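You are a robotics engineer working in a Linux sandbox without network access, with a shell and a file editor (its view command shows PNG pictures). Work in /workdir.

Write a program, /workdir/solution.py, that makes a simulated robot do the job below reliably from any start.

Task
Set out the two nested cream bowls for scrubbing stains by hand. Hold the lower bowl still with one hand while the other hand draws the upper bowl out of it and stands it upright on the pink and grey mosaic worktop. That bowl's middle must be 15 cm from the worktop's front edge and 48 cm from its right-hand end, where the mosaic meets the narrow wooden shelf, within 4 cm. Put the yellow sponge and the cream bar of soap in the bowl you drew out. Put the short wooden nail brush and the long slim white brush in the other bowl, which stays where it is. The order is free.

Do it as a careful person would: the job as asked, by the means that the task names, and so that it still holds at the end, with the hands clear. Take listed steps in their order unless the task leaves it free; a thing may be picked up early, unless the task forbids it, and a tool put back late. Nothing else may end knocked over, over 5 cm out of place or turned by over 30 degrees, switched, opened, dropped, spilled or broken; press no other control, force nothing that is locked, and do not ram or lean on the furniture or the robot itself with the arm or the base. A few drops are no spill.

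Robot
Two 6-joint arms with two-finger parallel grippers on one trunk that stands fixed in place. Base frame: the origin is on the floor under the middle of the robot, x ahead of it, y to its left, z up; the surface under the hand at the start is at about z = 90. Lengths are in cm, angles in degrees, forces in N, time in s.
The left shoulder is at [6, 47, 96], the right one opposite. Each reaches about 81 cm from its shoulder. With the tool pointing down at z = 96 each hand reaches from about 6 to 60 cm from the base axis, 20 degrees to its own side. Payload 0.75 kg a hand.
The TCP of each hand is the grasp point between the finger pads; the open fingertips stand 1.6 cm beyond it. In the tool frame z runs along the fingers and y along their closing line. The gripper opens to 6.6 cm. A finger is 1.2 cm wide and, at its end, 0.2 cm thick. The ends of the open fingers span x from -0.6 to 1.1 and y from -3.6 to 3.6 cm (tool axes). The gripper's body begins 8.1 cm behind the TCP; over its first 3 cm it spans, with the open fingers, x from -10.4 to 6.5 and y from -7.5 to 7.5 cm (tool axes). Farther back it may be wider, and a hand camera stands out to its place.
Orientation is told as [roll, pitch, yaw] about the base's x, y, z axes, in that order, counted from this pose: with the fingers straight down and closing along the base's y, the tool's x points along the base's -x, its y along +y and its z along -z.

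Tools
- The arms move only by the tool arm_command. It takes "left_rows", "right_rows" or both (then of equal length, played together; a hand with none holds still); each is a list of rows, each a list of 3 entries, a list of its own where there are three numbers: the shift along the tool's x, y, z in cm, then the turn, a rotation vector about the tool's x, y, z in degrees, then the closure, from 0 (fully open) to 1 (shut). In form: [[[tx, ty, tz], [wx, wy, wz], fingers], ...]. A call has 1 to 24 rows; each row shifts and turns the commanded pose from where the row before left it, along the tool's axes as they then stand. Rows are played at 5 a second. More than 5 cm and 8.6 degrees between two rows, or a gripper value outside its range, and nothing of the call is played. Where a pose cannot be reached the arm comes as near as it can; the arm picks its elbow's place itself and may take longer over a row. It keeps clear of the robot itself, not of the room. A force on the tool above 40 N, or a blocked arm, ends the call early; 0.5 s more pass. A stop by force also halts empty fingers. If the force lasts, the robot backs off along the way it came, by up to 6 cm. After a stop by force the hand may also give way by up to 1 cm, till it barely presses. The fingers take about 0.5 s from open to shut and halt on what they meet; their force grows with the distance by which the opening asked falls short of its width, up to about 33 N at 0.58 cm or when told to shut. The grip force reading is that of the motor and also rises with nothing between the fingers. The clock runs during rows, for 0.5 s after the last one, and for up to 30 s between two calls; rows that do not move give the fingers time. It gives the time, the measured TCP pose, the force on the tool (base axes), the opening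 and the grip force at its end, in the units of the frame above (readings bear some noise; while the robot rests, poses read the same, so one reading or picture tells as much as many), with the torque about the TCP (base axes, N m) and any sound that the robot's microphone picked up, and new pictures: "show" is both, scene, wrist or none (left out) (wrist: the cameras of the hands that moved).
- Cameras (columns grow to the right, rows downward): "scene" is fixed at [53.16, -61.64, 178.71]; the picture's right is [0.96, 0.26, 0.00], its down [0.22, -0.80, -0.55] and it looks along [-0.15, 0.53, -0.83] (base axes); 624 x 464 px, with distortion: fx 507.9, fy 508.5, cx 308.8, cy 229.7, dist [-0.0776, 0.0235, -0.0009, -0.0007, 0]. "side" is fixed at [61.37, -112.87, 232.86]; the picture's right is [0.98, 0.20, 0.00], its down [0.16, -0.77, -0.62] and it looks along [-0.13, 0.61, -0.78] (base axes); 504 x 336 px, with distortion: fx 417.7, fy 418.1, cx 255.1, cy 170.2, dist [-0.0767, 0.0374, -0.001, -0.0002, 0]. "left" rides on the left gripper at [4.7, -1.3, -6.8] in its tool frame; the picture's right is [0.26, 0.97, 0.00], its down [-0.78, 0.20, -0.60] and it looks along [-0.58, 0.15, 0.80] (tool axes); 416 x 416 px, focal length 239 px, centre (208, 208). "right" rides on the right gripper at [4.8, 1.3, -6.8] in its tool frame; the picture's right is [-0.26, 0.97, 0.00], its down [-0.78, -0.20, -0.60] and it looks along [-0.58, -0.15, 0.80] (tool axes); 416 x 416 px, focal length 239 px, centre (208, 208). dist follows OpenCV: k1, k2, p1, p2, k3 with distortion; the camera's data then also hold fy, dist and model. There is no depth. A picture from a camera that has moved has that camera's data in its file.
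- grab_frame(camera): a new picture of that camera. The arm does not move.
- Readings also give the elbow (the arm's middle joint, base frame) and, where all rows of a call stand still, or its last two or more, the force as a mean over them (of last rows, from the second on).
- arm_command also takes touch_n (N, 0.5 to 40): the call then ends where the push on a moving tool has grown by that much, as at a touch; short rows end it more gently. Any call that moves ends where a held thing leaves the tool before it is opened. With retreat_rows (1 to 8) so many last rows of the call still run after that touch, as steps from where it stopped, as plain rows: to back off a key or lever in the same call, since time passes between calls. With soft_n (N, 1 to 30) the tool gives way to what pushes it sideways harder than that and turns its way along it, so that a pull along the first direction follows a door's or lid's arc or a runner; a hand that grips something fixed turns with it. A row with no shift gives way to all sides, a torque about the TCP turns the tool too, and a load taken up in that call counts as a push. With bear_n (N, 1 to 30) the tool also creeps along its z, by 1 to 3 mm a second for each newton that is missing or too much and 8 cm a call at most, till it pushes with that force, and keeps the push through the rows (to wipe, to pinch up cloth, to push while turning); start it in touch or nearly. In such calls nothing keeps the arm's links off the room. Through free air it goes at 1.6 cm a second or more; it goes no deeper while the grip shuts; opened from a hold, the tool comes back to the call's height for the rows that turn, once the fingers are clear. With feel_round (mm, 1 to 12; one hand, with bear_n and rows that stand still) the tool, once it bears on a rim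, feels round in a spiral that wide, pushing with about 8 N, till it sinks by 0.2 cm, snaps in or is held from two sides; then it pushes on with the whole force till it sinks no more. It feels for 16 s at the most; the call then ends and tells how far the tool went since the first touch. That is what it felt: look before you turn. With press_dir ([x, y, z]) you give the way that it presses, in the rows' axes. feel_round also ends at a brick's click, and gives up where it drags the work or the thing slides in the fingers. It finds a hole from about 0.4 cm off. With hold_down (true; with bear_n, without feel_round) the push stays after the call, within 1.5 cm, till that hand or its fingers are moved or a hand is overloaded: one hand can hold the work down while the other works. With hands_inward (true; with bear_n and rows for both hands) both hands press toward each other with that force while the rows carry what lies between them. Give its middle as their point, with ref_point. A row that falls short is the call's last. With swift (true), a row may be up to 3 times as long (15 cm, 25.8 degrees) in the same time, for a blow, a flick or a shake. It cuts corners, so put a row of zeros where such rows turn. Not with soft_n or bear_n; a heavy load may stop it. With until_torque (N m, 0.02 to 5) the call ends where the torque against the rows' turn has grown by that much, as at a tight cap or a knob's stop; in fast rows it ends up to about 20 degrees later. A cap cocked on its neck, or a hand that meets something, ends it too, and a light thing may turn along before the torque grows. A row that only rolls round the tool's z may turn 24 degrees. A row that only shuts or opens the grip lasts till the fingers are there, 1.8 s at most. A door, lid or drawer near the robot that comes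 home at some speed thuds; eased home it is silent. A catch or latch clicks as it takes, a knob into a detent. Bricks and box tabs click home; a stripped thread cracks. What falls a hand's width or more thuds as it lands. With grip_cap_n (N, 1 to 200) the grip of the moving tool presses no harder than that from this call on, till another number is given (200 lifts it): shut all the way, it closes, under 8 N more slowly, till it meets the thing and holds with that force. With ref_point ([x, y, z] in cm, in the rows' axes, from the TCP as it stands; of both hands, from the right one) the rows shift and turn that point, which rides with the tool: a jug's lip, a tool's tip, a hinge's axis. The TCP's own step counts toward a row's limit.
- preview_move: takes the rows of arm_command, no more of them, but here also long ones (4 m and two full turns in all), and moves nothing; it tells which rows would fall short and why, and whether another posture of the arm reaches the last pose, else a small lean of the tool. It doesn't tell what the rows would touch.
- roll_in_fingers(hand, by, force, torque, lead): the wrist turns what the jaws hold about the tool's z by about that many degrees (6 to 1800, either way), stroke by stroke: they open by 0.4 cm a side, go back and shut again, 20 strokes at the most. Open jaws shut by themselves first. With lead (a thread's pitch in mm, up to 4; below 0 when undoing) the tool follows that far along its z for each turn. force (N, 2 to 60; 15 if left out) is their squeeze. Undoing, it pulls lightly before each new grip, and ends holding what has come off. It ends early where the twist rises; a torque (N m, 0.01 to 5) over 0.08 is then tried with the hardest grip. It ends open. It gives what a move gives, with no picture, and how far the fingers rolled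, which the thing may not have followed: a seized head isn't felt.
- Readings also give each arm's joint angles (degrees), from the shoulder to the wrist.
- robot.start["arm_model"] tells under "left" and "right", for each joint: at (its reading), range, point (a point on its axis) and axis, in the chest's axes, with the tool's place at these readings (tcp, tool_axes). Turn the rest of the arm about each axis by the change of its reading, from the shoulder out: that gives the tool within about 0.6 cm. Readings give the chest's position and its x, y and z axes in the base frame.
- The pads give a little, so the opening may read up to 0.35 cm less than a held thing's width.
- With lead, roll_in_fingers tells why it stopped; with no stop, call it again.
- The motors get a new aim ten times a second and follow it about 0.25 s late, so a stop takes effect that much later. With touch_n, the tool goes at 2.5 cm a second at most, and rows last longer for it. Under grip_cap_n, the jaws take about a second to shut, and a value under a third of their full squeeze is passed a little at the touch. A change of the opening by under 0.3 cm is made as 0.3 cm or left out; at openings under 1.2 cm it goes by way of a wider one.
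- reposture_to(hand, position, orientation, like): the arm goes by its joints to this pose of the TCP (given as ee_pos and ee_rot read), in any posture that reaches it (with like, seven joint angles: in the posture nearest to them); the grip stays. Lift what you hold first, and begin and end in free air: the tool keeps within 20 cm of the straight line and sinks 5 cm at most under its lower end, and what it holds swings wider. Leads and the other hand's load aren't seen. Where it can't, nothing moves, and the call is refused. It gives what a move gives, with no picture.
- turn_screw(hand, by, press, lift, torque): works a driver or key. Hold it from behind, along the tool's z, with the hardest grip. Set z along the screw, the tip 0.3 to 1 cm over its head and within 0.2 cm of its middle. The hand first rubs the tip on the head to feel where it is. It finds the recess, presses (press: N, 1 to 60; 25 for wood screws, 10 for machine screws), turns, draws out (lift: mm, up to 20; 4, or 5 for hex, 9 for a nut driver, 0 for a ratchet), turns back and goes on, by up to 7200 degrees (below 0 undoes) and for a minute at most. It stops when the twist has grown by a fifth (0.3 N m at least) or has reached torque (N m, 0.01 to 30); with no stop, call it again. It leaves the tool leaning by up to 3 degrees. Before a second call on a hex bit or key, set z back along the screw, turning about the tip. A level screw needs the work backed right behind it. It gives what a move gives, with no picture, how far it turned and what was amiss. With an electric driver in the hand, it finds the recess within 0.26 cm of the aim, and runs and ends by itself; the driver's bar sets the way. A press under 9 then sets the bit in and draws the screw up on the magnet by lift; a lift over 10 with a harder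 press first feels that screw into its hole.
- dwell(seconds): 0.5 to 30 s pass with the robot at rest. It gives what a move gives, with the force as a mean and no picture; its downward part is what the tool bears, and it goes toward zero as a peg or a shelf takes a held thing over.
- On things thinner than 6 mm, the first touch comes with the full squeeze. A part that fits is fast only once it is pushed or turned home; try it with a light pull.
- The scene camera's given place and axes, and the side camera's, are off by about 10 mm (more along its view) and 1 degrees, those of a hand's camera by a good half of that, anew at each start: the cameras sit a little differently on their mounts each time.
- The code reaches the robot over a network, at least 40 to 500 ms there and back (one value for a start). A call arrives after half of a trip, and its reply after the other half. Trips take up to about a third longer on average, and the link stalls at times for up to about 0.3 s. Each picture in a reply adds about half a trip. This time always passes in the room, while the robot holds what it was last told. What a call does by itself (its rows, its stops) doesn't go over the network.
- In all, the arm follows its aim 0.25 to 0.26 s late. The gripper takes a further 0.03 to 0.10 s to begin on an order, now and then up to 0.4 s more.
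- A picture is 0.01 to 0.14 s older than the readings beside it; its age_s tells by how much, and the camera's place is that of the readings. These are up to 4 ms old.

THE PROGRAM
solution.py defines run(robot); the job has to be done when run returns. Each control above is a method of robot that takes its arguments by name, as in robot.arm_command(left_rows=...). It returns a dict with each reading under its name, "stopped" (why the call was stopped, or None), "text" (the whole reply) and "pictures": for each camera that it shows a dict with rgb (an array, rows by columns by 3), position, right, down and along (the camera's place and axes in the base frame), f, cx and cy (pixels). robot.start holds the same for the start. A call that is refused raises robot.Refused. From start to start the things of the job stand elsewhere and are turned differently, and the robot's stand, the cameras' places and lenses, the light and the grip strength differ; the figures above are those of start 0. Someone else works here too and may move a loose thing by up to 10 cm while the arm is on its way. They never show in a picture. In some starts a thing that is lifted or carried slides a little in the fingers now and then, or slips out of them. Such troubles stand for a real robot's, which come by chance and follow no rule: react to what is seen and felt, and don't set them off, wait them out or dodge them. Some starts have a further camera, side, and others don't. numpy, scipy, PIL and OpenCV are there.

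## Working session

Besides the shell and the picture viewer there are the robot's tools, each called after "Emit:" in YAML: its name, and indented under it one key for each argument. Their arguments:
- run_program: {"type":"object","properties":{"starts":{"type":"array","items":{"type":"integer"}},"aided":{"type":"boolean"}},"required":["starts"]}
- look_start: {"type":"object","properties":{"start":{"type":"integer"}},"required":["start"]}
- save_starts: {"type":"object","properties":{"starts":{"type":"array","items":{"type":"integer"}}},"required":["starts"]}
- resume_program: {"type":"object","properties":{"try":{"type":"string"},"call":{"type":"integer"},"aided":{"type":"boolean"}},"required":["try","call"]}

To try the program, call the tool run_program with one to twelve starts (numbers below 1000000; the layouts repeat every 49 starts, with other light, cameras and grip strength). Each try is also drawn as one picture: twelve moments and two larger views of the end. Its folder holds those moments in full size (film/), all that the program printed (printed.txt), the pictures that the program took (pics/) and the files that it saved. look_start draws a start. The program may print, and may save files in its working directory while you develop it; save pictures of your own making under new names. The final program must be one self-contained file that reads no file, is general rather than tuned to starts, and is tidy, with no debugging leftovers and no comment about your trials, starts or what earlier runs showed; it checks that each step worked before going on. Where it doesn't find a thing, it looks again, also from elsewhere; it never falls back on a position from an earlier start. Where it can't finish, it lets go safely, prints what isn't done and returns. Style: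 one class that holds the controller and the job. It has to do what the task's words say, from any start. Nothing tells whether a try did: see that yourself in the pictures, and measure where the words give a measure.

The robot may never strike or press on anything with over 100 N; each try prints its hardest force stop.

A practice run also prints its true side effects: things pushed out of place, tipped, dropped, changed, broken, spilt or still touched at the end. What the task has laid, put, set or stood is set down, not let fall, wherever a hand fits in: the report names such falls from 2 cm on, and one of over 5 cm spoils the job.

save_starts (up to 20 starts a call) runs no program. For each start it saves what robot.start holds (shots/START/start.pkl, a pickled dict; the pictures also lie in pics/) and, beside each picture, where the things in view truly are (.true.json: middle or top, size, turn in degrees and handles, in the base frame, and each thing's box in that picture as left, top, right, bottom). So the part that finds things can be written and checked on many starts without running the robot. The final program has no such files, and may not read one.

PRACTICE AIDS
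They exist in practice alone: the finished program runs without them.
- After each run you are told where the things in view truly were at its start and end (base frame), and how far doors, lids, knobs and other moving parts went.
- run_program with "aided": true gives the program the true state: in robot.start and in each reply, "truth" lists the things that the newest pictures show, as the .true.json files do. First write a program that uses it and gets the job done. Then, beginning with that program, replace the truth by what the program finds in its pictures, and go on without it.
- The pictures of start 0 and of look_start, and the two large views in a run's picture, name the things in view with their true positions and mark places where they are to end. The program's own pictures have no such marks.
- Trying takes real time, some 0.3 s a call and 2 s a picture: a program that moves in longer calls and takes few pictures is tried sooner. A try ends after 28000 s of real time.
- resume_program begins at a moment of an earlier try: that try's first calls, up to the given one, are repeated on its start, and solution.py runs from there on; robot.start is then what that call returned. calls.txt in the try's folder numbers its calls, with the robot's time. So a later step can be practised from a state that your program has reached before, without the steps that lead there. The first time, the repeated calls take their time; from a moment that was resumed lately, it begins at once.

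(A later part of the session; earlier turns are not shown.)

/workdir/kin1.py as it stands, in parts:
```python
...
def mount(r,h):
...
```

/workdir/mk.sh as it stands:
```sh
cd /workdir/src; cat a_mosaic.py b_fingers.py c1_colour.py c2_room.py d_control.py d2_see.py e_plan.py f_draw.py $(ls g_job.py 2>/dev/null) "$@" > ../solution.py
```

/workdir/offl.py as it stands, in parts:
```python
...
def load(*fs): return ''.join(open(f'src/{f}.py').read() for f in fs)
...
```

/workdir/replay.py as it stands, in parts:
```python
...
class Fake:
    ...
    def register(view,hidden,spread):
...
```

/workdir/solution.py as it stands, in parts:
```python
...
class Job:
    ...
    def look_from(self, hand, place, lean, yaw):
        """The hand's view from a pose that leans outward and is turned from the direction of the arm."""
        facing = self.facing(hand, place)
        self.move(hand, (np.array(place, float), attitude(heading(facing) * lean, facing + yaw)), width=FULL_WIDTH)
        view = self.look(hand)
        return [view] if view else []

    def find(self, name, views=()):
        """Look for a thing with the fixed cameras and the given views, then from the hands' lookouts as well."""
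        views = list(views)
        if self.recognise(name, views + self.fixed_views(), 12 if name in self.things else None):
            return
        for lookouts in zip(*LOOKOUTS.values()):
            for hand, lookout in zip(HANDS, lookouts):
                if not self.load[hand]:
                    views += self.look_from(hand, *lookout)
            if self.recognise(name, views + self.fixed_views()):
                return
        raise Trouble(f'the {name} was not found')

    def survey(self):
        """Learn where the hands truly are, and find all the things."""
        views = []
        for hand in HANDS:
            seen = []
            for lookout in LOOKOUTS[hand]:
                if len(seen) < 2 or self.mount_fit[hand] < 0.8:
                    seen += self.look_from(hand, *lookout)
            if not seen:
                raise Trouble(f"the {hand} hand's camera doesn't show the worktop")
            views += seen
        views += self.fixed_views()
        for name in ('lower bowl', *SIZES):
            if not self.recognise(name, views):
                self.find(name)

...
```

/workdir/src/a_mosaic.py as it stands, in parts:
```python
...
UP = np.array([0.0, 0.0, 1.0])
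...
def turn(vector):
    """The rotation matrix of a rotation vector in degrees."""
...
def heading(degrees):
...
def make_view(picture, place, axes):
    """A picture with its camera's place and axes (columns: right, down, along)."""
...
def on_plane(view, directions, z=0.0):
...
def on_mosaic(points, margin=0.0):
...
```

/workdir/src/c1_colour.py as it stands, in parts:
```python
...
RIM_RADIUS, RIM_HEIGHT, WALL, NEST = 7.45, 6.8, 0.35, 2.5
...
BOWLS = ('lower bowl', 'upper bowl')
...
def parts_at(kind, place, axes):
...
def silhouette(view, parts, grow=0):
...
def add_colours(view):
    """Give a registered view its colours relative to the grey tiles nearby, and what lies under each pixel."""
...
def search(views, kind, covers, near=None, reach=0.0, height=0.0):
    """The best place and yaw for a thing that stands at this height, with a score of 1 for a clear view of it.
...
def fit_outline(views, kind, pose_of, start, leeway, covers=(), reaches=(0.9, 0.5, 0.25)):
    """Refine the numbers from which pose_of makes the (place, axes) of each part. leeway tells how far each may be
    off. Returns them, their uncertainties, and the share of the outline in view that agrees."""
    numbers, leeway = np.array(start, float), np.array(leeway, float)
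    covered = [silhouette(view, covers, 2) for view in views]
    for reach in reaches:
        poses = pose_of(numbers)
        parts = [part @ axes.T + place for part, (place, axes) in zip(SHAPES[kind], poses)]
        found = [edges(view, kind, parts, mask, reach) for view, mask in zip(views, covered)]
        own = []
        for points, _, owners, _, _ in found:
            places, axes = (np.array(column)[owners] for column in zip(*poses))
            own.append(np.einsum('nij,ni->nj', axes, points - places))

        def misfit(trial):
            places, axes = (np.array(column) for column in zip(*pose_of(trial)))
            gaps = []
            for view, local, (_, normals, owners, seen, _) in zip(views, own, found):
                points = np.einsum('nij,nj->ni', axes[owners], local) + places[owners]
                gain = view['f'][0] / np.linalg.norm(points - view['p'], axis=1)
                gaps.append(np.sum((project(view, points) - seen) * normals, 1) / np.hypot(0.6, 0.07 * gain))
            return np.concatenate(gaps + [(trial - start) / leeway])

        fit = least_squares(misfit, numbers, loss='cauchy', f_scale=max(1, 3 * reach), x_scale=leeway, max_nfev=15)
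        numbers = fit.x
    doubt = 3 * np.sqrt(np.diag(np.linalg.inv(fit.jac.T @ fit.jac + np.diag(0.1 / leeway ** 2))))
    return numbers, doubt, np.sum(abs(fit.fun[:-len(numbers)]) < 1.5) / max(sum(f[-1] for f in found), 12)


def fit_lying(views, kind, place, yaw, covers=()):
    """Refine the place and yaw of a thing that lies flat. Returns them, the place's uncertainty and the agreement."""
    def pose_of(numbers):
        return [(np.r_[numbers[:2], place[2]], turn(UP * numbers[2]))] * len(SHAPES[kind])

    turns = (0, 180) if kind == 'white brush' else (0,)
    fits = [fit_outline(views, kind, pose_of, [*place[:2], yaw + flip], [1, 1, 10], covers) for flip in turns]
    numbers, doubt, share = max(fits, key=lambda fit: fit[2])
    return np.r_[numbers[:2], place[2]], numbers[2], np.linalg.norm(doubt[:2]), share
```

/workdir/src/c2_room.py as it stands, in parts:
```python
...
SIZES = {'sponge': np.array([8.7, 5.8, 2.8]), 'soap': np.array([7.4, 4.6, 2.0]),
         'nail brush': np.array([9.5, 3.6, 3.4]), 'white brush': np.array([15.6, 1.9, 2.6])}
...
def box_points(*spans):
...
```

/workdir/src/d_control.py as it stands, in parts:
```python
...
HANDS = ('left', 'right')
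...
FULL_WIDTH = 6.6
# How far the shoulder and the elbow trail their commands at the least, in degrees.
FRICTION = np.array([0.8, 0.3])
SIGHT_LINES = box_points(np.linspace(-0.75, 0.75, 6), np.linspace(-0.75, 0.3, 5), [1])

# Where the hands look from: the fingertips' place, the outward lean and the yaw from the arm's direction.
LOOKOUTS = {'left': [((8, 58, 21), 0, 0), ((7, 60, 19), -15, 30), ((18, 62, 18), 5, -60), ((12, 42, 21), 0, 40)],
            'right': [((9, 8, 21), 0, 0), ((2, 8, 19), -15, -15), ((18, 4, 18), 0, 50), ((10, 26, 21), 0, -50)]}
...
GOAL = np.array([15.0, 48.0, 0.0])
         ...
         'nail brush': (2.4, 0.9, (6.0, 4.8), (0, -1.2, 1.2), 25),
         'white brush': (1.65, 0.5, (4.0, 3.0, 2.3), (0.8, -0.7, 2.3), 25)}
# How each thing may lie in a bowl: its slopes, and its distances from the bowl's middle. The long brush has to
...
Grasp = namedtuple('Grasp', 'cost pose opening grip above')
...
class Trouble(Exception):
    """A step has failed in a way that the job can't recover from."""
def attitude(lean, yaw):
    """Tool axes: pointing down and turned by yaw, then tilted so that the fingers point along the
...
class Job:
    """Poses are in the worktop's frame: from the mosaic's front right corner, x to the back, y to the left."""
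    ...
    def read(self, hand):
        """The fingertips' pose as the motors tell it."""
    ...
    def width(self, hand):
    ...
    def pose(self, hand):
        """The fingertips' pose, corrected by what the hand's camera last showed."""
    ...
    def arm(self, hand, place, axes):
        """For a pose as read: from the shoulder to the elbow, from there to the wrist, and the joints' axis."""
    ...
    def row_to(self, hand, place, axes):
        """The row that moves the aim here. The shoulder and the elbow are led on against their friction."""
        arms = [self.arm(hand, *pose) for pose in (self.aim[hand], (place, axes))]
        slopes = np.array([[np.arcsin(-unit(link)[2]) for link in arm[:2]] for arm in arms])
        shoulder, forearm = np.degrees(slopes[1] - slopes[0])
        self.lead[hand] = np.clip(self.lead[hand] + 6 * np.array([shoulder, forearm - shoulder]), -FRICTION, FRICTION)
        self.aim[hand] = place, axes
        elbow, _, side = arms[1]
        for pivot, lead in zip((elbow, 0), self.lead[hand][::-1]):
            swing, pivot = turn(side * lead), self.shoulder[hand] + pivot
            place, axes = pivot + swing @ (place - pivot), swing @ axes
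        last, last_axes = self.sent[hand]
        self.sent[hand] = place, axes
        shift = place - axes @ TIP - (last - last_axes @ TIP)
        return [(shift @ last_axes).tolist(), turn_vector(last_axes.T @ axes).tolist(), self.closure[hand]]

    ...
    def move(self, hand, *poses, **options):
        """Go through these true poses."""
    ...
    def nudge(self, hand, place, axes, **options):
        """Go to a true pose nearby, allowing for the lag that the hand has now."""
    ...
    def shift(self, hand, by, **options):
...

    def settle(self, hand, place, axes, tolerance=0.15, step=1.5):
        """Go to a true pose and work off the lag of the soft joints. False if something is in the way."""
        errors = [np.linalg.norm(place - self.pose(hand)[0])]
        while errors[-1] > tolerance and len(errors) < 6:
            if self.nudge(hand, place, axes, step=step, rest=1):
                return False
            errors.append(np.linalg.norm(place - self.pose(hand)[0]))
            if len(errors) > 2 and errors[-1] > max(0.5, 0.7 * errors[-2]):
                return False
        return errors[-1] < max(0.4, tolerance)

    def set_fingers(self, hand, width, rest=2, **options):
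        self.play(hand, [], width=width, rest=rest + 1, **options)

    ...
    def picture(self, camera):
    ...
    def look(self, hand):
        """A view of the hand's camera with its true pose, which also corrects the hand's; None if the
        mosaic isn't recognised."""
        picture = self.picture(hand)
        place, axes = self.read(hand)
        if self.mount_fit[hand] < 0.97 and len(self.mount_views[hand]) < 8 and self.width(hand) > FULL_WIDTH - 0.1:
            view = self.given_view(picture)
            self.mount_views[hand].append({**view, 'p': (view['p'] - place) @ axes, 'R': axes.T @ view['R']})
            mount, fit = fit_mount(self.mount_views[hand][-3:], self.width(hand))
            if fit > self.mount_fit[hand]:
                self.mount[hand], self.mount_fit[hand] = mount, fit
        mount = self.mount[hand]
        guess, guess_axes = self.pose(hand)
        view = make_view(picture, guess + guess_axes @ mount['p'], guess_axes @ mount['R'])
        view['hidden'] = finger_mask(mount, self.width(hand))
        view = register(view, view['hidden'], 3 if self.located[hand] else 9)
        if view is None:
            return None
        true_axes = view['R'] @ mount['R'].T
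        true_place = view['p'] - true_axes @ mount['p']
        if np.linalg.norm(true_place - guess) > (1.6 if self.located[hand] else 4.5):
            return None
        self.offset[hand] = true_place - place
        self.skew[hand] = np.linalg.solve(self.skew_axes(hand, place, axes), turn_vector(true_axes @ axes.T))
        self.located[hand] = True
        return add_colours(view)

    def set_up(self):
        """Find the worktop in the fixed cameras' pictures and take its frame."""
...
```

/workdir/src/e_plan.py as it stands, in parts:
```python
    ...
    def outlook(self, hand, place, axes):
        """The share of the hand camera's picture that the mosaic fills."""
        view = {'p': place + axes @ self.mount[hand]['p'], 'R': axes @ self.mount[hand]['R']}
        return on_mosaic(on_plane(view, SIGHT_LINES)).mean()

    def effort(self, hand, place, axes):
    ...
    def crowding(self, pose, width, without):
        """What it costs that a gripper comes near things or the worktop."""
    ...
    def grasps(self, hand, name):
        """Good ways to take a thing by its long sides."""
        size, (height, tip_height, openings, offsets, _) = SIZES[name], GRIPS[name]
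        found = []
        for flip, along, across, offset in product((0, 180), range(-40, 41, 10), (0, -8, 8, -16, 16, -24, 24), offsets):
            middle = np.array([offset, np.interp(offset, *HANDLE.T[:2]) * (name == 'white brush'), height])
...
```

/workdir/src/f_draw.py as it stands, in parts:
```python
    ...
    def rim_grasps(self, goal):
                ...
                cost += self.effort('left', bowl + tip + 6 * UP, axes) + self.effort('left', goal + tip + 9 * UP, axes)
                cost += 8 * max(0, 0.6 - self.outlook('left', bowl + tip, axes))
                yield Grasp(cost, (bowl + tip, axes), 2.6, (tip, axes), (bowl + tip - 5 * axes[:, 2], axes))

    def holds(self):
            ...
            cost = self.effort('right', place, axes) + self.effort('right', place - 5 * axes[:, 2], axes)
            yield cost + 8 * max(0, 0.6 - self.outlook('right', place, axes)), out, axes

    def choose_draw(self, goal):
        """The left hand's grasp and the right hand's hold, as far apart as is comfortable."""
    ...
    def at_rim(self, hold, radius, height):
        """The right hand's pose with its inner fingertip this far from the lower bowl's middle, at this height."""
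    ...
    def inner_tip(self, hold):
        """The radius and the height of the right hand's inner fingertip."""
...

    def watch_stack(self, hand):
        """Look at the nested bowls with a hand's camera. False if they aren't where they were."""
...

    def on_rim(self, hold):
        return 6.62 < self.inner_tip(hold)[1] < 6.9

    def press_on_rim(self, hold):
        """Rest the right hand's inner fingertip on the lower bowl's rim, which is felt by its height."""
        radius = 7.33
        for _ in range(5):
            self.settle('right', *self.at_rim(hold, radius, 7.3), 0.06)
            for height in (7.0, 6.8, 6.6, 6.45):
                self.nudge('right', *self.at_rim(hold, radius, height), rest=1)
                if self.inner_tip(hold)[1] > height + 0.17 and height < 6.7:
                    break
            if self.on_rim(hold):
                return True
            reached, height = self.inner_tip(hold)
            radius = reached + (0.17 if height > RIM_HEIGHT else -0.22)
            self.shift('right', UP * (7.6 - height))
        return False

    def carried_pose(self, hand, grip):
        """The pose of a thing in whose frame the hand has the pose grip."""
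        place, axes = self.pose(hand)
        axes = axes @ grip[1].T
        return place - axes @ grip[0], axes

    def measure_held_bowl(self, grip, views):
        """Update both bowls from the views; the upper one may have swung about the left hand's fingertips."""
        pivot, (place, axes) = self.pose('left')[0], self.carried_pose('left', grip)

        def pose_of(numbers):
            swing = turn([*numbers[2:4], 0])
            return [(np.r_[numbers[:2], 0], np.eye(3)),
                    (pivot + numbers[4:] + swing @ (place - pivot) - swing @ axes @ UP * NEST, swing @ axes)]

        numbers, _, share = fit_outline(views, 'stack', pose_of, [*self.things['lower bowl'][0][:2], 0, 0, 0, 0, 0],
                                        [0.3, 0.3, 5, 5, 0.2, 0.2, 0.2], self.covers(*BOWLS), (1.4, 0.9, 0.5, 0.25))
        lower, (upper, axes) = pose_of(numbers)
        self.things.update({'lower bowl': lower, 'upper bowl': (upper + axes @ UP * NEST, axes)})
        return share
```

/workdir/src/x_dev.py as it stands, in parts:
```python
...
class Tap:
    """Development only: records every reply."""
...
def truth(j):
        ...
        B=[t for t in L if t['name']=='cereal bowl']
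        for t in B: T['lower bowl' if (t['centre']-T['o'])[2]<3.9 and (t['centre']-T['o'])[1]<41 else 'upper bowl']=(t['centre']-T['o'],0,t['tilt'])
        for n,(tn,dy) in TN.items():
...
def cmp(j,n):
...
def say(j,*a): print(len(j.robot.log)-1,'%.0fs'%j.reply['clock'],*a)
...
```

```bash
cd /workdir && python - <<'EOF'
def sub(f,a,b,n=1):
    s=open(f).read(); assert a in s,(f,a); open(f,'w').write(s.replace(a,b) if n==0 else s.replace(a,b,n))
f='src/d_control.py'
sub(f,'''# How far the shoulder and the elbow trail their commands at the least, in degrees.
FRICTION = np.array([0.8, 0.3])
SIGHT_LINES = box_points(np.linspace(-0.75, 0.75, 6), np.linspace(-0.75, 0.3, 5), [1])
''','''# How far friction makes the shoulder and the elbow trail their commands, in degrees, and how far the shoulder
# sags for each cm that the elbow stands out.
FRICTION, SAG = np.array([0.97, 0.38]), 0.05
# Directions in which a hand's camera sees past the fingers.
SIGHT_LINES = np.vstack([box_points(np.linspace(-0.75, 0.75, 6), [-0.75, -0.5, -0.25], [1]),
                         box_points([-0.75, 0, 0.75], [0], [1]), box_points([0], [0.25, 0.5, 0.75], [1])])
''')
sub(f,'''        for pivot, lead in zip((elbow, 0), self.lead[hand][::-1]):
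''','''        sag = SAG * elbow @ np.cross(side, UP)
        for pivot, lead in ((elbow, self.lead[hand][1]), (0, self.lead[hand][0] - sag)):
''')
s=open(f).read(); a=s.index("    def settle("); b=s.index("    def set_fingers")
s=s[:a]+'''    def settle(self, hand, place, axes, tolerance=0.15, step=1.5):
        """Go to a true pose and work off the lag of the soft joints. False if something is in the way."""
        for _ in range(5):
            if np.linalg.norm(place - self.pose(hand)[0]) < tolerance:
                break
            if self.nudge(hand, place, axes, step=step, rest=1) or np.linalg.norm(self.lag(hand)) > 1.4:
                return False
        return np.linalg.norm(place - self.pose(hand)[0]) < max(0.4, tolerance)

'''+s[b:]; open(f,'w').write(s)
sub(f,"view = register(view, view['hidden'], 3 if self.located[hand] else 9)","view = register(view, view['hidden'] | silhouette(view, self.covers(), 3), 4.5 if self.located[hand] else 9)")
sub(f,"(1.6 if self.located","(2.0 if self.located")
f='src/e_plan.py'
sub(f,'''        """The share of the hand camera's picture that the mosaic fills."""
        view = {'p': place + axes @ self.mount[hand]['p'], 'R': axes @ self.mount[hand]['R']}
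        return on_mosaic(on_plane(view, SIGHT_LINES)).mean()
''','''        """The share of the hand camera's free view that the mosaic fills."""
        view = {'p': place + axes @ self.mount[hand]['p'], 'R': axes @ self.mount[hand]['R']}
        ground = on_plane(view, SIGHT_LINES)
        free = on_mosaic(ground)
        for name in BOWLS:
            middle = self.things[name][0] + 5 * UP
            free &= np.linalg.norm(on_plane(view, SIGHT_LINES, middle[2]) - middle, axis=1) > RIM_RADIUS
        return free.mean()
''')
sub(f,"range(-40, 41, 10), (0, -8","range(-60, 61, 10), (0, -8")
f='src/c1_colour.py'
sub(f,'''            return np.concatenate(gaps + [(trial - start) / leeway])

        fit = least_squares(misfit, numbers, loss='cauchy', f_scale=max(1, 3 * reach), x_scale=leeway, max_nfev=15)
''','''            gaps, scale = np.concatenate(gaps), max(1, 3 * reach)
            return np.r_[np.sign(gaps) * scale * np.sqrt(np.log1p((gaps / scale) ** 2)), (trial - start) / leeway]

        fit = least_squares(misfit, numbers, x_scale=leeway, max_nfev=15)
''')
sub(f,"np.sum(abs(fit.fun[:-len(numbers)]) < 1.5)","np.sum(abs(fit.fun[:-len(numbers)]) < 1.1)")
EOF
cat > src/d2_see.py <<'EOF'

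    # ------------------------------------------------------------ keeping track of the things

    def fixed_views(self):
        views = [make_view(self.picture(name), *pose) for name, pose in self.fixed.items()]
        return [add_colours({**view, 'hidden': np.zeros(view['rgb'].shape[:2], bool)}) for view in views]

    def covers(self, *without):
        return [part for name, pose in self.things.items() if name not in without for part in parts_at(name, *pose)]

    def fit_stack(self, views, place, slid=(0, 0), play=0.02):
        """Update the nested bowls from their outline near this place. The upper one has slid aside by about slid."""
        def pose_of(numbers):
            return [(np.r_[numbers[:2] + share * numbers[2:], 0], np.eye(3)) for share in (0, 1)]

        numbers, share = fit_outline(views, 'stack', pose_of, [*place[:2], *slid], [1, 1, play, play], self.covers(*BOWLS))
        if share > 0.4:
            (lower, axes), (upper, _) = pose_of(numbers)
            self.things.update({'lower bowl': (lower, axes), 'upper bowl': (upper + NEST * UP, axes)})
        return share > 0.4

    def fit_thing(self, name, views, place, yaw):
        """Update a thing from its outline near this place and yaw. What lies in it goes with it."""
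        place, yaw, share = fit_lying(views, name, place, yaw, self.covers(name, self.holder.get(name)))
        if share < 0.4:
            return False
        was, was_axes = self.things.get(name, (place, np.eye(3)))
        if name != 'white brush' and heading(yaw) @ was_axes[:, 0] < 0:
            yaw += 180
        self.things[name] = place, turn(UP * yaw)
        for content in self.holder:
            if self.holder[content] == name:
                self.things[content] = self.things[content][0] + place - was, self.things[content][1]
        return True

    def recognise(self, name, views, reach=None):
        """Update a thing from these views, looking within reach of where it was or else everywhere.
        False if they don't show it."""
        near = self.things[name][0] if reach else None
        if name in BOWLS and self.nested:
            score, place, _ = search(views, 'stack', self.covers(*BOWLS), near, reach)
            return score > 0.35 and self.fit_stack(views, place)
        holder = self.holder.get(name)
        score, place, yaw = search(views, name, self.covers(name, holder), near, reach, near[2] if holder else 0.0)
        return score > 0.35 and self.fit_thing(name, views, place, yaw)

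    def look_from(self, hand, place, lean, yaw):
        """The hand's view from a pose that leans outward and is turned from the direction of the arm."""
        facing = self.facing(hand, place)
        self.move(hand, (np.array(place, float), attitude(heading(facing) * lean, facing + yaw)), width=FULL_WIDTH)
        return self.look(hand)

    def find(self, name, views=()):
        """Look for a thing with the fixed cameras and the given views, then from the hands' lookouts as well."""
        views = list(views)
        if self.recognise(name, views + self.fixed_views(), 12 if name in self.things else None):
            return
        for lookouts in zip(*LOOKOUTS.values()):
            for hand, lookout in zip(HANDS, lookouts):
                if not self.load[hand]:
                    views += self.look_from(hand, *lookout)
            if self.recognise(name, views + self.fixed_views()):
                return
        raise Trouble(f'the {name} was not found')

    def watch_bowl(self, hand, name, play=0.02):
        """Look at a bowl from near by. False if its outline isn't where it was."""
        views, (place, _) = self.look(hand), self.things[name]
        if not self.nested:
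            return self.fit_thing(name, views or self.fixed_views(), place, 0)
        lower, upper = (self.things[bowl][0] for bowl in BOWLS)
        return self.fit_stack(views or self.fixed_views(), lower, (upper - lower)[:2], play)

    def survey(self):
        """Learn where the hands truly are, and find all the things."""
        views = []
        for hand in HANDS:
            seen = []
            for lookout in LOOKOUTS[hand]:
                if len(seen) < 2 or self.mount_fit[hand] < 0.8:
                    seen += self.look_from(hand, *lookout)
            if not seen:
                raise Trouble(f"the {hand} hand's camera doesn't show the worktop")
            views += seen
        views += self.fixed_views()
        for name in ('lower bowl', *SIZES):
            if not self.recognise(name, views):
                self.find(name)
EOF
python - <<'EOF'
def sub(f,a,b,n=1):
    s=open(f).read(); assert a in s,(f,a); open(f,'w').write(s.replace(a,b) if n==0 else s.replace(a,b,n))
f='/workdir/src/d_control.py'
sub(f,'''        """A view of the hand's camera with its true pose, which also corrects the hand's; None if the
        mosaic isn't recognised."""''','''        """A list with the view of the hand's camera at its true pose, which also corrects the hand's pose.
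        The list is empty if the mosaic isn't recognised."""''')
sub(f,"""        if view is None:
            return None
        true_axes""","""        if view is None:
            return []
        true_axes""")
sub(f,"""else 4.5):
            return None""","""else 4.5):
            return []""")
sub(f,"return add_colours(view)","return [add_colours(view)]")
f='/workdir/src/c1_colour.py'
sub(f,"""    doubt = 3 * np.sqrt(np.diag(np.linalg.inv(fit.jac.T @ fit.jac + np.diag(0.1 / leeway ** 2))))
    return numbers, doubt, np.sum""","""    return numbers, np.sum""")
sub(f,"Returns them, their uncertainties, and the share","Returns them and the share")
sub(f,"Returns them, the place's uncertainty and the agreement.","Returns them and the outline's agreement.")
sub(f,"""    numbers, doubt, share = max(fits, key=lambda fit: fit[2])
    return np.r_[numbers[:2], place[2]], numbers[2], np.linalg.norm(doubt[:2]), share""","""    numbers, share = max(fits, key=lambda fit: fit[1])
    return np.r_[numbers[:2], place[2]], numbers[2], share""")
s=open('/workdir/src/f_draw.py').read(); s=s[:s.index("    def watch_stack")]
s=s.replace("max(0, 0.6 - self.outlook('left'","max(0, 0.45 - self.outlook('left'").replace("max(0, 0.6 - self.outlook('right'","max(0, 0.45 - self.outlook('right'")
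s=s.replace("""                yield Grasp(cost, (bowl + tip, axes), 2.6,""","""                cost += self.crowding((bowl + tip, axes), 2.6, BOWLS if self.nested else ['upper bowl'])
                yield Grasp(cost, (bowl + tip, axes), 2.6,""")
s+='''    def on_rim(self, hold):
        return 6.62 < self.inner_tip(hold)[1] < 6.9

    def press_on_rim(self, hold):
        """Rest the right hand's inner fingertip on the lower bowl's rim, which is felt by its height."""
        radius = 7.32
        for _ in range(5):
            if self.inner_tip(hold)[1] < 7.1:
                self.shift('right', 0.7 * UP, rest=1)
            self.settle('right', *self.at_rim(hold, radius, 7.3), 0.07)
            for height in (7.0, 6.8, 6.6, 6.5):
                self.nudge('right', *self.at_rim(hold, radius, height), rest=1)
                if height < 6.7 and self.inner_tip(hold)[1] > height + 0.17:
                    break
            if self.on_rim(hold):
                return True
            reached, height = self.inner_tip(hold)
            radius = reached + (0.17 if height > RIM_HEIGHT else -0.22)
        return False

    def hold_lower_bowl(self, hold):
        """Slide the upper bowl aside in its play, which uncovers the lower bowl's rim, and press on that."""
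        self.set_fingers('right', 1.4, rest=0)
        self.move('right', self.at_rim(hold, 11, 13))
        if not self.watch_bowl('right', 'lower bowl'):
            return False
        if not (self.settle('right', *self.at_rim(hold, 8.7, 8.2), 0.3) and self.watch_bowl('right', 'lower bowl')):
            return False
        self.settle('right', *self.at_rim(hold, 7.7, 7.55))
        self.settle('right', *self.at_rim(hold, 6.7, 7.5), 0.1, step=0.4)
        self.things['upper bowl'] = self.things['lower bowl'][0] + NEST * UP - 0.4 * hold[0], np.eye(3)
        self.settle('right', *self.at_rim(hold, 7.35, 7.45))
        return self.watch_bowl('right', 'lower bowl', 0.1) and self.press_on_rim(hold)

    def grip_upper_bowl(self, grasp):
        """Take the upper bowl's wall deep between the left hand's fingers."""
        def back(by):
            tip, axes = grasp.grip
            return self.things['upper bowl'][0] + tip - by * axes[:, 2], axes

        self.move('left', back(7), width=grasp.opening)
        lower = self.things['lower bowl']
        if not (self.settle('left', *back(3.2), 0.3) and self.watch_bowl('left', 'upper bowl')):
            return False
        if self.load['right']:
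            self.things['lower bowl'] = lower
        if not (self.settle('left', *back(1.0), 0.2) and self.settle('left', *back(0), 0.1)):
            return False
        self.set_fingers('left', 0, rest=4, grip_cap_n=200)
        return 0.15 < self.width('left') < 0.7

    def tip_upper_bowl(self, hold, angle, rise):
        """Tilt the upper bowl about the far side of the lower one's rim, so that the near side lifts off it."""
        pivot = self.things['lower bowl'][0] - 7.3 * hold[0] + RIM_HEIGHT * UP
        (place, axes), swing = self.pose('left'), turn(np.cross(hold[0], UP) * angle)
        self.nudge('left', pivot + swing @ (place - pivot) + rise * UP, swing @ axes, step=0.4, rest=1)

    def pinch_lower_bowl(self, hold):
        """Ease the upper bowl up till the right hand's inner finger fits in, and take the lower rim between the fingers."""
        for angle, rise in ((12, 0.55), (0, 0.9), (0, 0.9)):
            self.tip_upper_bowl(hold, angle, rise)
            lag = self.lag('right') * [1, 1, 0]
            height = self.inner_tip(hold)[1]
            path = [self.at_rim(hold, *at) for at in ((self.inner_tip(hold)[0], 7.1), (6.8, 7.1), (6.55, 6.65))]
            self.move('right', *[(place - lag, axes) for place, axes in path], step=0.4, rest=1)
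            self.settle('right', *self.at_rim(hold, 6.5, 6.45), 0.2)
            if self.inner_tip(hold)[1] < 6.7:
                self.set_fingers('right', 0, rest=4, grip_cap_n=8)
                if 0.35 < self.width('right') < 1.2:
                    return True
                self.set_fingers('right', 1.4)
            self.settle('right', *self.at_rim(hold, 7.3, 7.4), 0.2)
        return False
'''
open('/workdir/src/f_draw.py','w').write(s)
EOF
cat > src/x_exp7.py <<'EOF'
def run(robot):
    j=Job(Tap(robot))
    try: go(j)
    finally: pickle.dump(j.robot.log,open('log.pkl','wb')); print('-'*1500)
def go(j):
    j.set_up(); j.survey()
    for n in j.things: say(j,cmp(j,n))
    g,*hold=j.choose_draw(GOAL); out=hold[0]
    def tell(tag): say(j,tag,'r z',np.array(j.inner_tip(hold)),'lag',j.lag('right'),'w %.2f'%j.width('right'),'|',hand(j,'left'),'\n      ',cmp(j,'lower bowl'),cmp(j,'upper bowl'))
    say(j,'out',out,'grip',g.grip[0],np.degrees(np.arcsin(g.grip[1][2])))
    ok=j.hold_lower_bowl(hold); tell('hold %s'%ok); j.load['right']='lower bowl'
    if not ok: return
    ok=j.grip_upper_bowl(g); j.look('right'); tell('grip %s'%ok)
    if not ok: return
    if not j.on_rim(hold): j.watch_bowl('right','lower bowl',.1); ok=j.press_on_rim(hold); tell('press again %s'%ok)
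    old=j.tip_upper_bowl
    def tip(*a): old(*a); j.picture('right'); tell('tipped')
    j.tip_upper_bowl=tip
    ok=j.pinch_lower_bowl(hold); j.look('right'); tell('pinch %s'%ok)
    p,A=j.pose('left'); S=turn(np.cross(out,UP)*-7)
    j.nudge('left',p+UP*3,A,step=.6); j.picture('right'); tell('draw')
    j.nudge('left',p+UP*7,S@A,step=.8); j.picture('right'); j.look('left'); tell('draw'); say(j,np.degrees((j.pose('left')[1]@g.grip[1].T)[:2,2]))
EOF
sh mk.sh x_dev.py x_exp7.py; python -c "import solution"
```

```text
(no output)
```

Emit:
run_program:
  starts: [0,4,14,1]
  aided: true

```text
start 0: the program ran to its end; ended at 94 s after 74 calls; force stops 0; side effects: cereal bowl is still touched; cereal bowl is still touched; picture: runs/013_start0/film.png
truly, at the start (base frame, cm): cereal bowl middle [37.7, -6.0, 93.4], turned -90.0 degrees; cereal bowl middle [37.7, -6.0, 95.9], turned -108.0 degrees; mosaic worktop top [49.0, -1.0, 90.0], turned -90.0 degrees; nail brush middle [38.6, -30.1, 91.7], turned 24.0 degrees; stain brush middle [47.8, -24.6, 91.3], turned 177.0 degrees; sponge middle [51.0, 11.5, 91.4]; soap bar middle [34.7, 30.9, 91.0], turned 67.0 degrees; tap spout middle [70.5, 54.1, 114.8], turned to 0.0 degrees (shut 0.0, open 40.0)
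truly, at the end (base frame, cm): cereal bowl middle [37.6, -5.7, 93.6], turned -90.0 degrees; cereal bowl middle [37.2, -5.5, 104.4], turned -109.0 degrees; mosaic worktop top [49.0, -1.0, 90.0], turned -90.0 degrees; nail brush middle [38.6, -30.1, 91.7], turned 24.0 degrees; stain brush middle [47.8, -24.6, 91.3], turned 177.0 degrees; sponge middle [51.0, 11.5, 91.4]; soap bar middle [34.7, 30.9, 91.0], turned 67.0 degrees; soap box lid middle [65.5, -46.2, 90.4], turned -90.0 degrees
truly, parts that move: tap spout turns from 0 (shut) to 40 (open) degrees: 0 at the start, 0 to 0 on the way, 0 at the end
-0.09  0.3  -1.08] w 0.30 33N 
       lower true [14.4 29.4  3.4] t0 err [ 0.41 -0.31 -0.  ] lean [0. 0.] upper true [14.1 29.5  7.4] t7 err [ 0.34 -0.19 -1.5 ] lean [0. 0.]
69 88s pinch True r z [6.6  6.23] lag [-0.06 -0.07  0.39] w 0.52 | l tip [10.84 35.31  8.37] lag [-0.03  0.22 -0.77] w 0.30 33N 
       lower true [14.6 29.3  3.6] t3 err [ 0.21 -0.21 -0.2 ] lean [0. 0.] upper true [14.2 29.4  7.8] t7 err [ 0.24 -0.09 -1.9 ] lean [0. 0.]
71 90s draw r z [6.59 6.23] lag [-0.07 -0.06  0.39] w 0.52 | l tip [10.72 35.2  10.84] lag [-0.15  0.11 -1.29] w 0.30 33N 
       lower true [14.6 29.3  3.6] t3 err [ 0.21 -0.21 -0.2 ] lean [0. 0.] upper true [14.  29.3 10.2] t6 err [ 0.44  0.01 -4.3 ] lean [0. 0.]
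74 93s draw r z [6.6  6.23] lag [-0.06 -0.06  0.39] w 0.52 | l tip [10.93 35.23 15.87] lag [-0.15  0.04 -0.86] w 0.30 32N 
       lower true [14.6 29.3  3.6] t3 err [ 0.21 -0.21 -0.2 ] lean [0. 0.] upper true [14.2 29.5 14.4] t0 err [ 0.24 -0.19 -8.5 ] lean [0. 0.]
74 93s [-2.65  4.25]
------------------------------------------------------------------------------------------------------------------------------------------------------------------------------------------------------------------------------------------------------------------------------------------------------------------------------------------------------------------------------------------------------------------------------------------------------------------------------------------------------------------------------------------------------------------------------------------------------------------------------------------------------------------------------------------------------------------------------------------------------------------------------------------------------------------------------------------------------------------------------------------------------------------------------------------------------------------------------------------------------------------------------------------------------------------------------------------------------------------------------------------------------------------------------------------------------------------------------------------------------------------------------------------------------------------------------------------------------------------------------------------------------------------------------------------------------------------------------------------------------------------------------------------------------------

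start 4: the program ran to its end; ended at 18 s after 13 calls; force stops 0; side effects: none; picture: runs/013_start4/film.png
truly, at the start (base frame, cm): cereal bowl middle [42.4, -11.0, 93.4], turned -90.0 degrees; cereal bowl middle [42.4, -11.0, 95.9], turned -108.0 degrees; mosaic worktop top [54.0, -6.0, 90.0], turned -90.0 degrees; nail brush middle [58.6, -17.5, 91.7], turned -134.0 degrees; stain brush middle [49.3, -35.0, 91.3], turned -109.0 degrees; sponge middle [56.0, 6.5, 91.4]; soap bar middle [47.1, 24.2, 91.0], turned 59.0 degrees
truly, at the end (base frame, cm): cereal bowl middle [42.4, -11.0, 93.4], turned -90.0 degrees; cereal bowl middle [42.4, -11.0, 95.9], turned -108.0 degrees; mosaic worktop top [54.0, -6.0, 90.0], turned -90.0 degrees; nail brush middle [58.6, -17.5, 91.7], turned -134.0 degrees; stain brush middle [49.3, -35.0, 91.3], turned -109.0 degrees; sponge middle [56.0, 6.5, 91.4]; soap bar middle [47.1, 24.2, 91.0], turned 59.0 degrees; soap box lid middle [70.5, -51.2, 90.4], turned -90.0 degrees
10 11s lower true [14.4 29.   3.4] t0 err [ 0.01  0.19 -0.  ] lean [0. 0.]
10 11s upper true [14.4 29.   5.9] t0 err [-0.    0.18 -0.  ] lean [0. 0.]
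10 11s sponge true [28.  46.5  1.4] t0 err [-0.48  0.09 -0.  ] -1
10 11s soap true [19.1 64.2  1. ] t0 err [ 0.07  0.19 -0.  ] -1
10 11s nail brush true [30.6 22.5  1.7] t0 err [ 0.24  0.01 -0.  ] -0
10 11s white brush true [21.3  5.   1.3] t0 err [0.21 0.06 0.  ] -1
10 11s out [ 0. -1.  0.] grip [-0.07  6.96  5.14] [ 22.76  18.   -60.32]
13 18s hold False r z [11.33 13.59] lag [-0.02  0.13 -0.2 ] w 1.43 | l tip [ 7.07 59.93 18.93] lag [ 0.2  -0.11 -0.07] w 6.60 0N 
       lower true [14.4 29.   3.4] t0 err [ 0.01  0.19 -0.  ] lean [0. 0.] upper true [14.4 29.   5.9] t0 err [-0.    0.18 -0.  ] lean [0. 0.]
------------------------------------------------------------------------------------------------------------------------------------------------------------------------------------------------------------------------------------------------------------------------------------------------------------------------------------------------------------------------------------------------------------------------------------------------------------------------------------------------------------------------------------------------------------------------------------------------------------------------------------------------------------------------------------------------------------------------------------------------------------------------------------------------------------------------------------------------------------------------------------------------------------------------------------------------------------------------------------------------------------------------------------------------------------------------------------------------------------------------------------------------------------------------------------------------------------------------------------------------------------------------------------------------------------------------------------------------------------------------------------------------------------------------------------------------------------------------------------------------------------------------------------------------------------

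start 14: the program ran to its end; ended at 22 s after 18 calls; force stops 0; side effects: none; picture: runs/013_start14/film.png
truly, at the start (base frame, cm): cereal bowl middle [48.3, 4.0, 93.4], turned -90.0 degrees; cereal bowl middle [48.3, 4.0, 95.9], turned -108.0 degrees; mosaic worktop top [59.0, 9.0, 90.0], turned -90.0 degrees; nail brush middle [57.6, -9.8, 91.7], turned 166.0 degrees; stain brush middle [46.8, -22.4, 91.3], turned 89.0 degrees; sponge middle [61.0, 21.5, 91.4]; soap bar middle [48.0, 40.9, 91.0], turned 96.0 degrees
truly, at the end (base frame, cm): cereal bowl middle [48.3, 4.0, 93.4], turned -90.0 degrees; cereal bowl middle [48.3, 4.0, 95.9], turned -108.0 degrees; mosaic worktop top [59.0, 9.0, 90.0], turned -90.0 degrees; nail brush middle [57.6, -9.8, 91.7], turned 166.0 degrees; stain brush middle [46.8, -22.4, 91.3], turned 89.0 degrees; sponge middle [61.0, 21.5, 91.4]; soap bar middle [48.0, 40.9, 91.0], turned 96.0 degrees
truly, parts that move: washer start button slides from 0 (shut) to 2 (open) mm: -0 at the start, -0 to -0 on the way, -0 at the end
14 14s lower true [15.3 29.   3.4] t0 err [ 0.    0.22 -0.  ] lean [0. 0.]
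14 14s upper true [15.3 29.   5.9] t0 err [ 0.    0.21 -0.  ] lean [0. 0.]
14 14s sponge true [28.  46.5  1.4] t0 err [-0.33  0.19 -0.  ] -3
14 14s soap true [15.  65.9  1. ] t0 err [0.07 0.26 0.  ] 0
14 14s nail brush true [24.6 15.2  1.7] t0 err [ 0.08  0.16 -0.  ] 0
14 14s white brush true [13.8  2.6  1.3] t0 err [0.09 0.26 0.  ] -1
14 14s out [ 0. -1.  0.] grip [-1.88  6.71  4.95] [  0. -14. -76.]
18 22s hold False r z [10.5   6.14] lag [-11.02 -15.43  -2.1 ] w 1.41 | l tip [ 7.18 59.94 19.27] lag [ 0.16 -0.04  0.01] w 6.59 0N 
       lower true [15.3 29.   3.4] t0 err [-0.08 -0.22 -0.  ] lean [0. 0.] upper true [15.3 29.   5.9] t0 err [-0.08 -0.22 -0.  ] lean [0. 0.]
------------------------------------------------------------------------------------------------------------------------------------------------------------------------------------------------------------------------------------------------------------------------------------------------------------------------------------------------------------------------------------------------------------------------------------------------------------------------------------------------------------------------------------------------------------------------------------------------------------------------------------------------------------------------------------------------------------------------------------------------------------------------------------------------------------------------------------------------------------------------------------------------------------------------------------------------------------------------------------------------------------------------------------------------------------------------------------------------------------------------------------------------------------------------------------------------------------------------------------------------------------------------------------------------------------------------------------------------------------------------------------------------------------------------------------------------------------------------------------------------------------------------------------------------------------

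start 1: the program ran to its end; ended at 19 s after 13 calls; force stops 0; side effects: none; picture: runs/013_start1/film.png
truly, at the start (base frame, cm): cereal bowl middle [38.4, -11.0, 93.4], turned -90.0 degrees; cereal bowl middle [38.4, -11.0, 95.9], turned -108.0 degrees; mosaic worktop top [49.0, -6.0, 90.0], turned -90.0 degrees; nail brush middle [43.4, -24.0, 91.7], turned -90.0 degrees; stain brush middle [37.7, -34.1, 91.3], turned 78.0 degrees; sponge middle [51.0, 6.5, 91.4]; soap bar middle [43.0, 22.0, 91.0], turned 101.0 degrees; tap spout middle [70.5, 49.1, 114.8], turned to 0.0 degrees (shut 0.0, open 40.0)
truly, at the end (base frame, cm): cereal bowl middle [38.4, -11.0, 93.4], turned -90.0 degrees; cereal bowl middle [38.4, -11.0, 95.9], turned -108.0 degrees; mosaic worktop top [49.0, -6.0, 90.0], turned -90.0 degrees; nail brush middle [43.4, -24.0, 91.7], turned -90.0 degrees; stain brush middle [37.7, -34.1, 91.3], turned 78.0 degrees; sponge middle [51.0, 6.5, 91.4]; soap bar middle [43.0, 22.0, 91.0], turned 101.0 degrees; soap box lid middle [65.5, -51.2, 90.4], turned -90.0 degrees
truly, parts that move: tap spout turns from 0 (shut) to 40 (open) degrees: 0 at the start, 0 to 0 on the way, 0 at the end
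10 12s lower true [15.4 29.   3.4] t0 err [ 0.01  0.2  -0.  ] lean [0. 0.]
10 12s upper true [15.4 29.   5.9] t0 err [ 0.01  0.19 -0.  ] lean [0. 0.]
10 12s sponge true [28.  46.5  1.4] t0 err [-0.34  0.15 -0.  ] -4
10 12s soap true [20. 62.  1.] t0 err [0.08 0.13 0.  ] -2
10 12s nail brush true [20.4 16.   1.7] t0 err [ 0.19 -0.07 -0.  ] -0
10 12s white brush true [14.7  5.9  1.3] t0 err [0.2 0.3 0. ] -1
10 12s out [ 0. -1.  0.] grip [0.51 7.   5.15] [ 23.24  14.   -62.43]
13 19s hold False r z [11.12 13.28] lag [-0.12 -0.17  0.05] w 1.45 | l tip [ 6.88 60.19 18.39] lag [ 0.03 -0.05 -0.27] w 6.60 0N 
       lower true [15.4 29.   3.4] t0 err [ 0.01  0.2  -0.  ] lean [0. 0.] upper true [15.4 29.   5.9] t0 err [ 0.01  0.19 -0.  ] lean [0. 0.]
------------------------------------------------------------------------------------------------------------------------------------------------------------------------------------------------------------------------------------------------------------------------------------------------------------------------------------------------------------------------------------------------------------------------------------------------------------------------------------------------------------------------------------------------------------------------------------------------------------------------------------------------------------------------------------------------------------------------------------------------------------------------------------------------------------------------------------------------------------------------------------------------------------------------------------------------------------------------------------------------------------------------------------------------------------------------------------------------------------------------------------------------------------------------------------------------------------------------------------------------------------------------------------------------------------------------------------------------------------------------------------------------------------------------------------------------------------------------------------------------------------------------------------------------------------
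```

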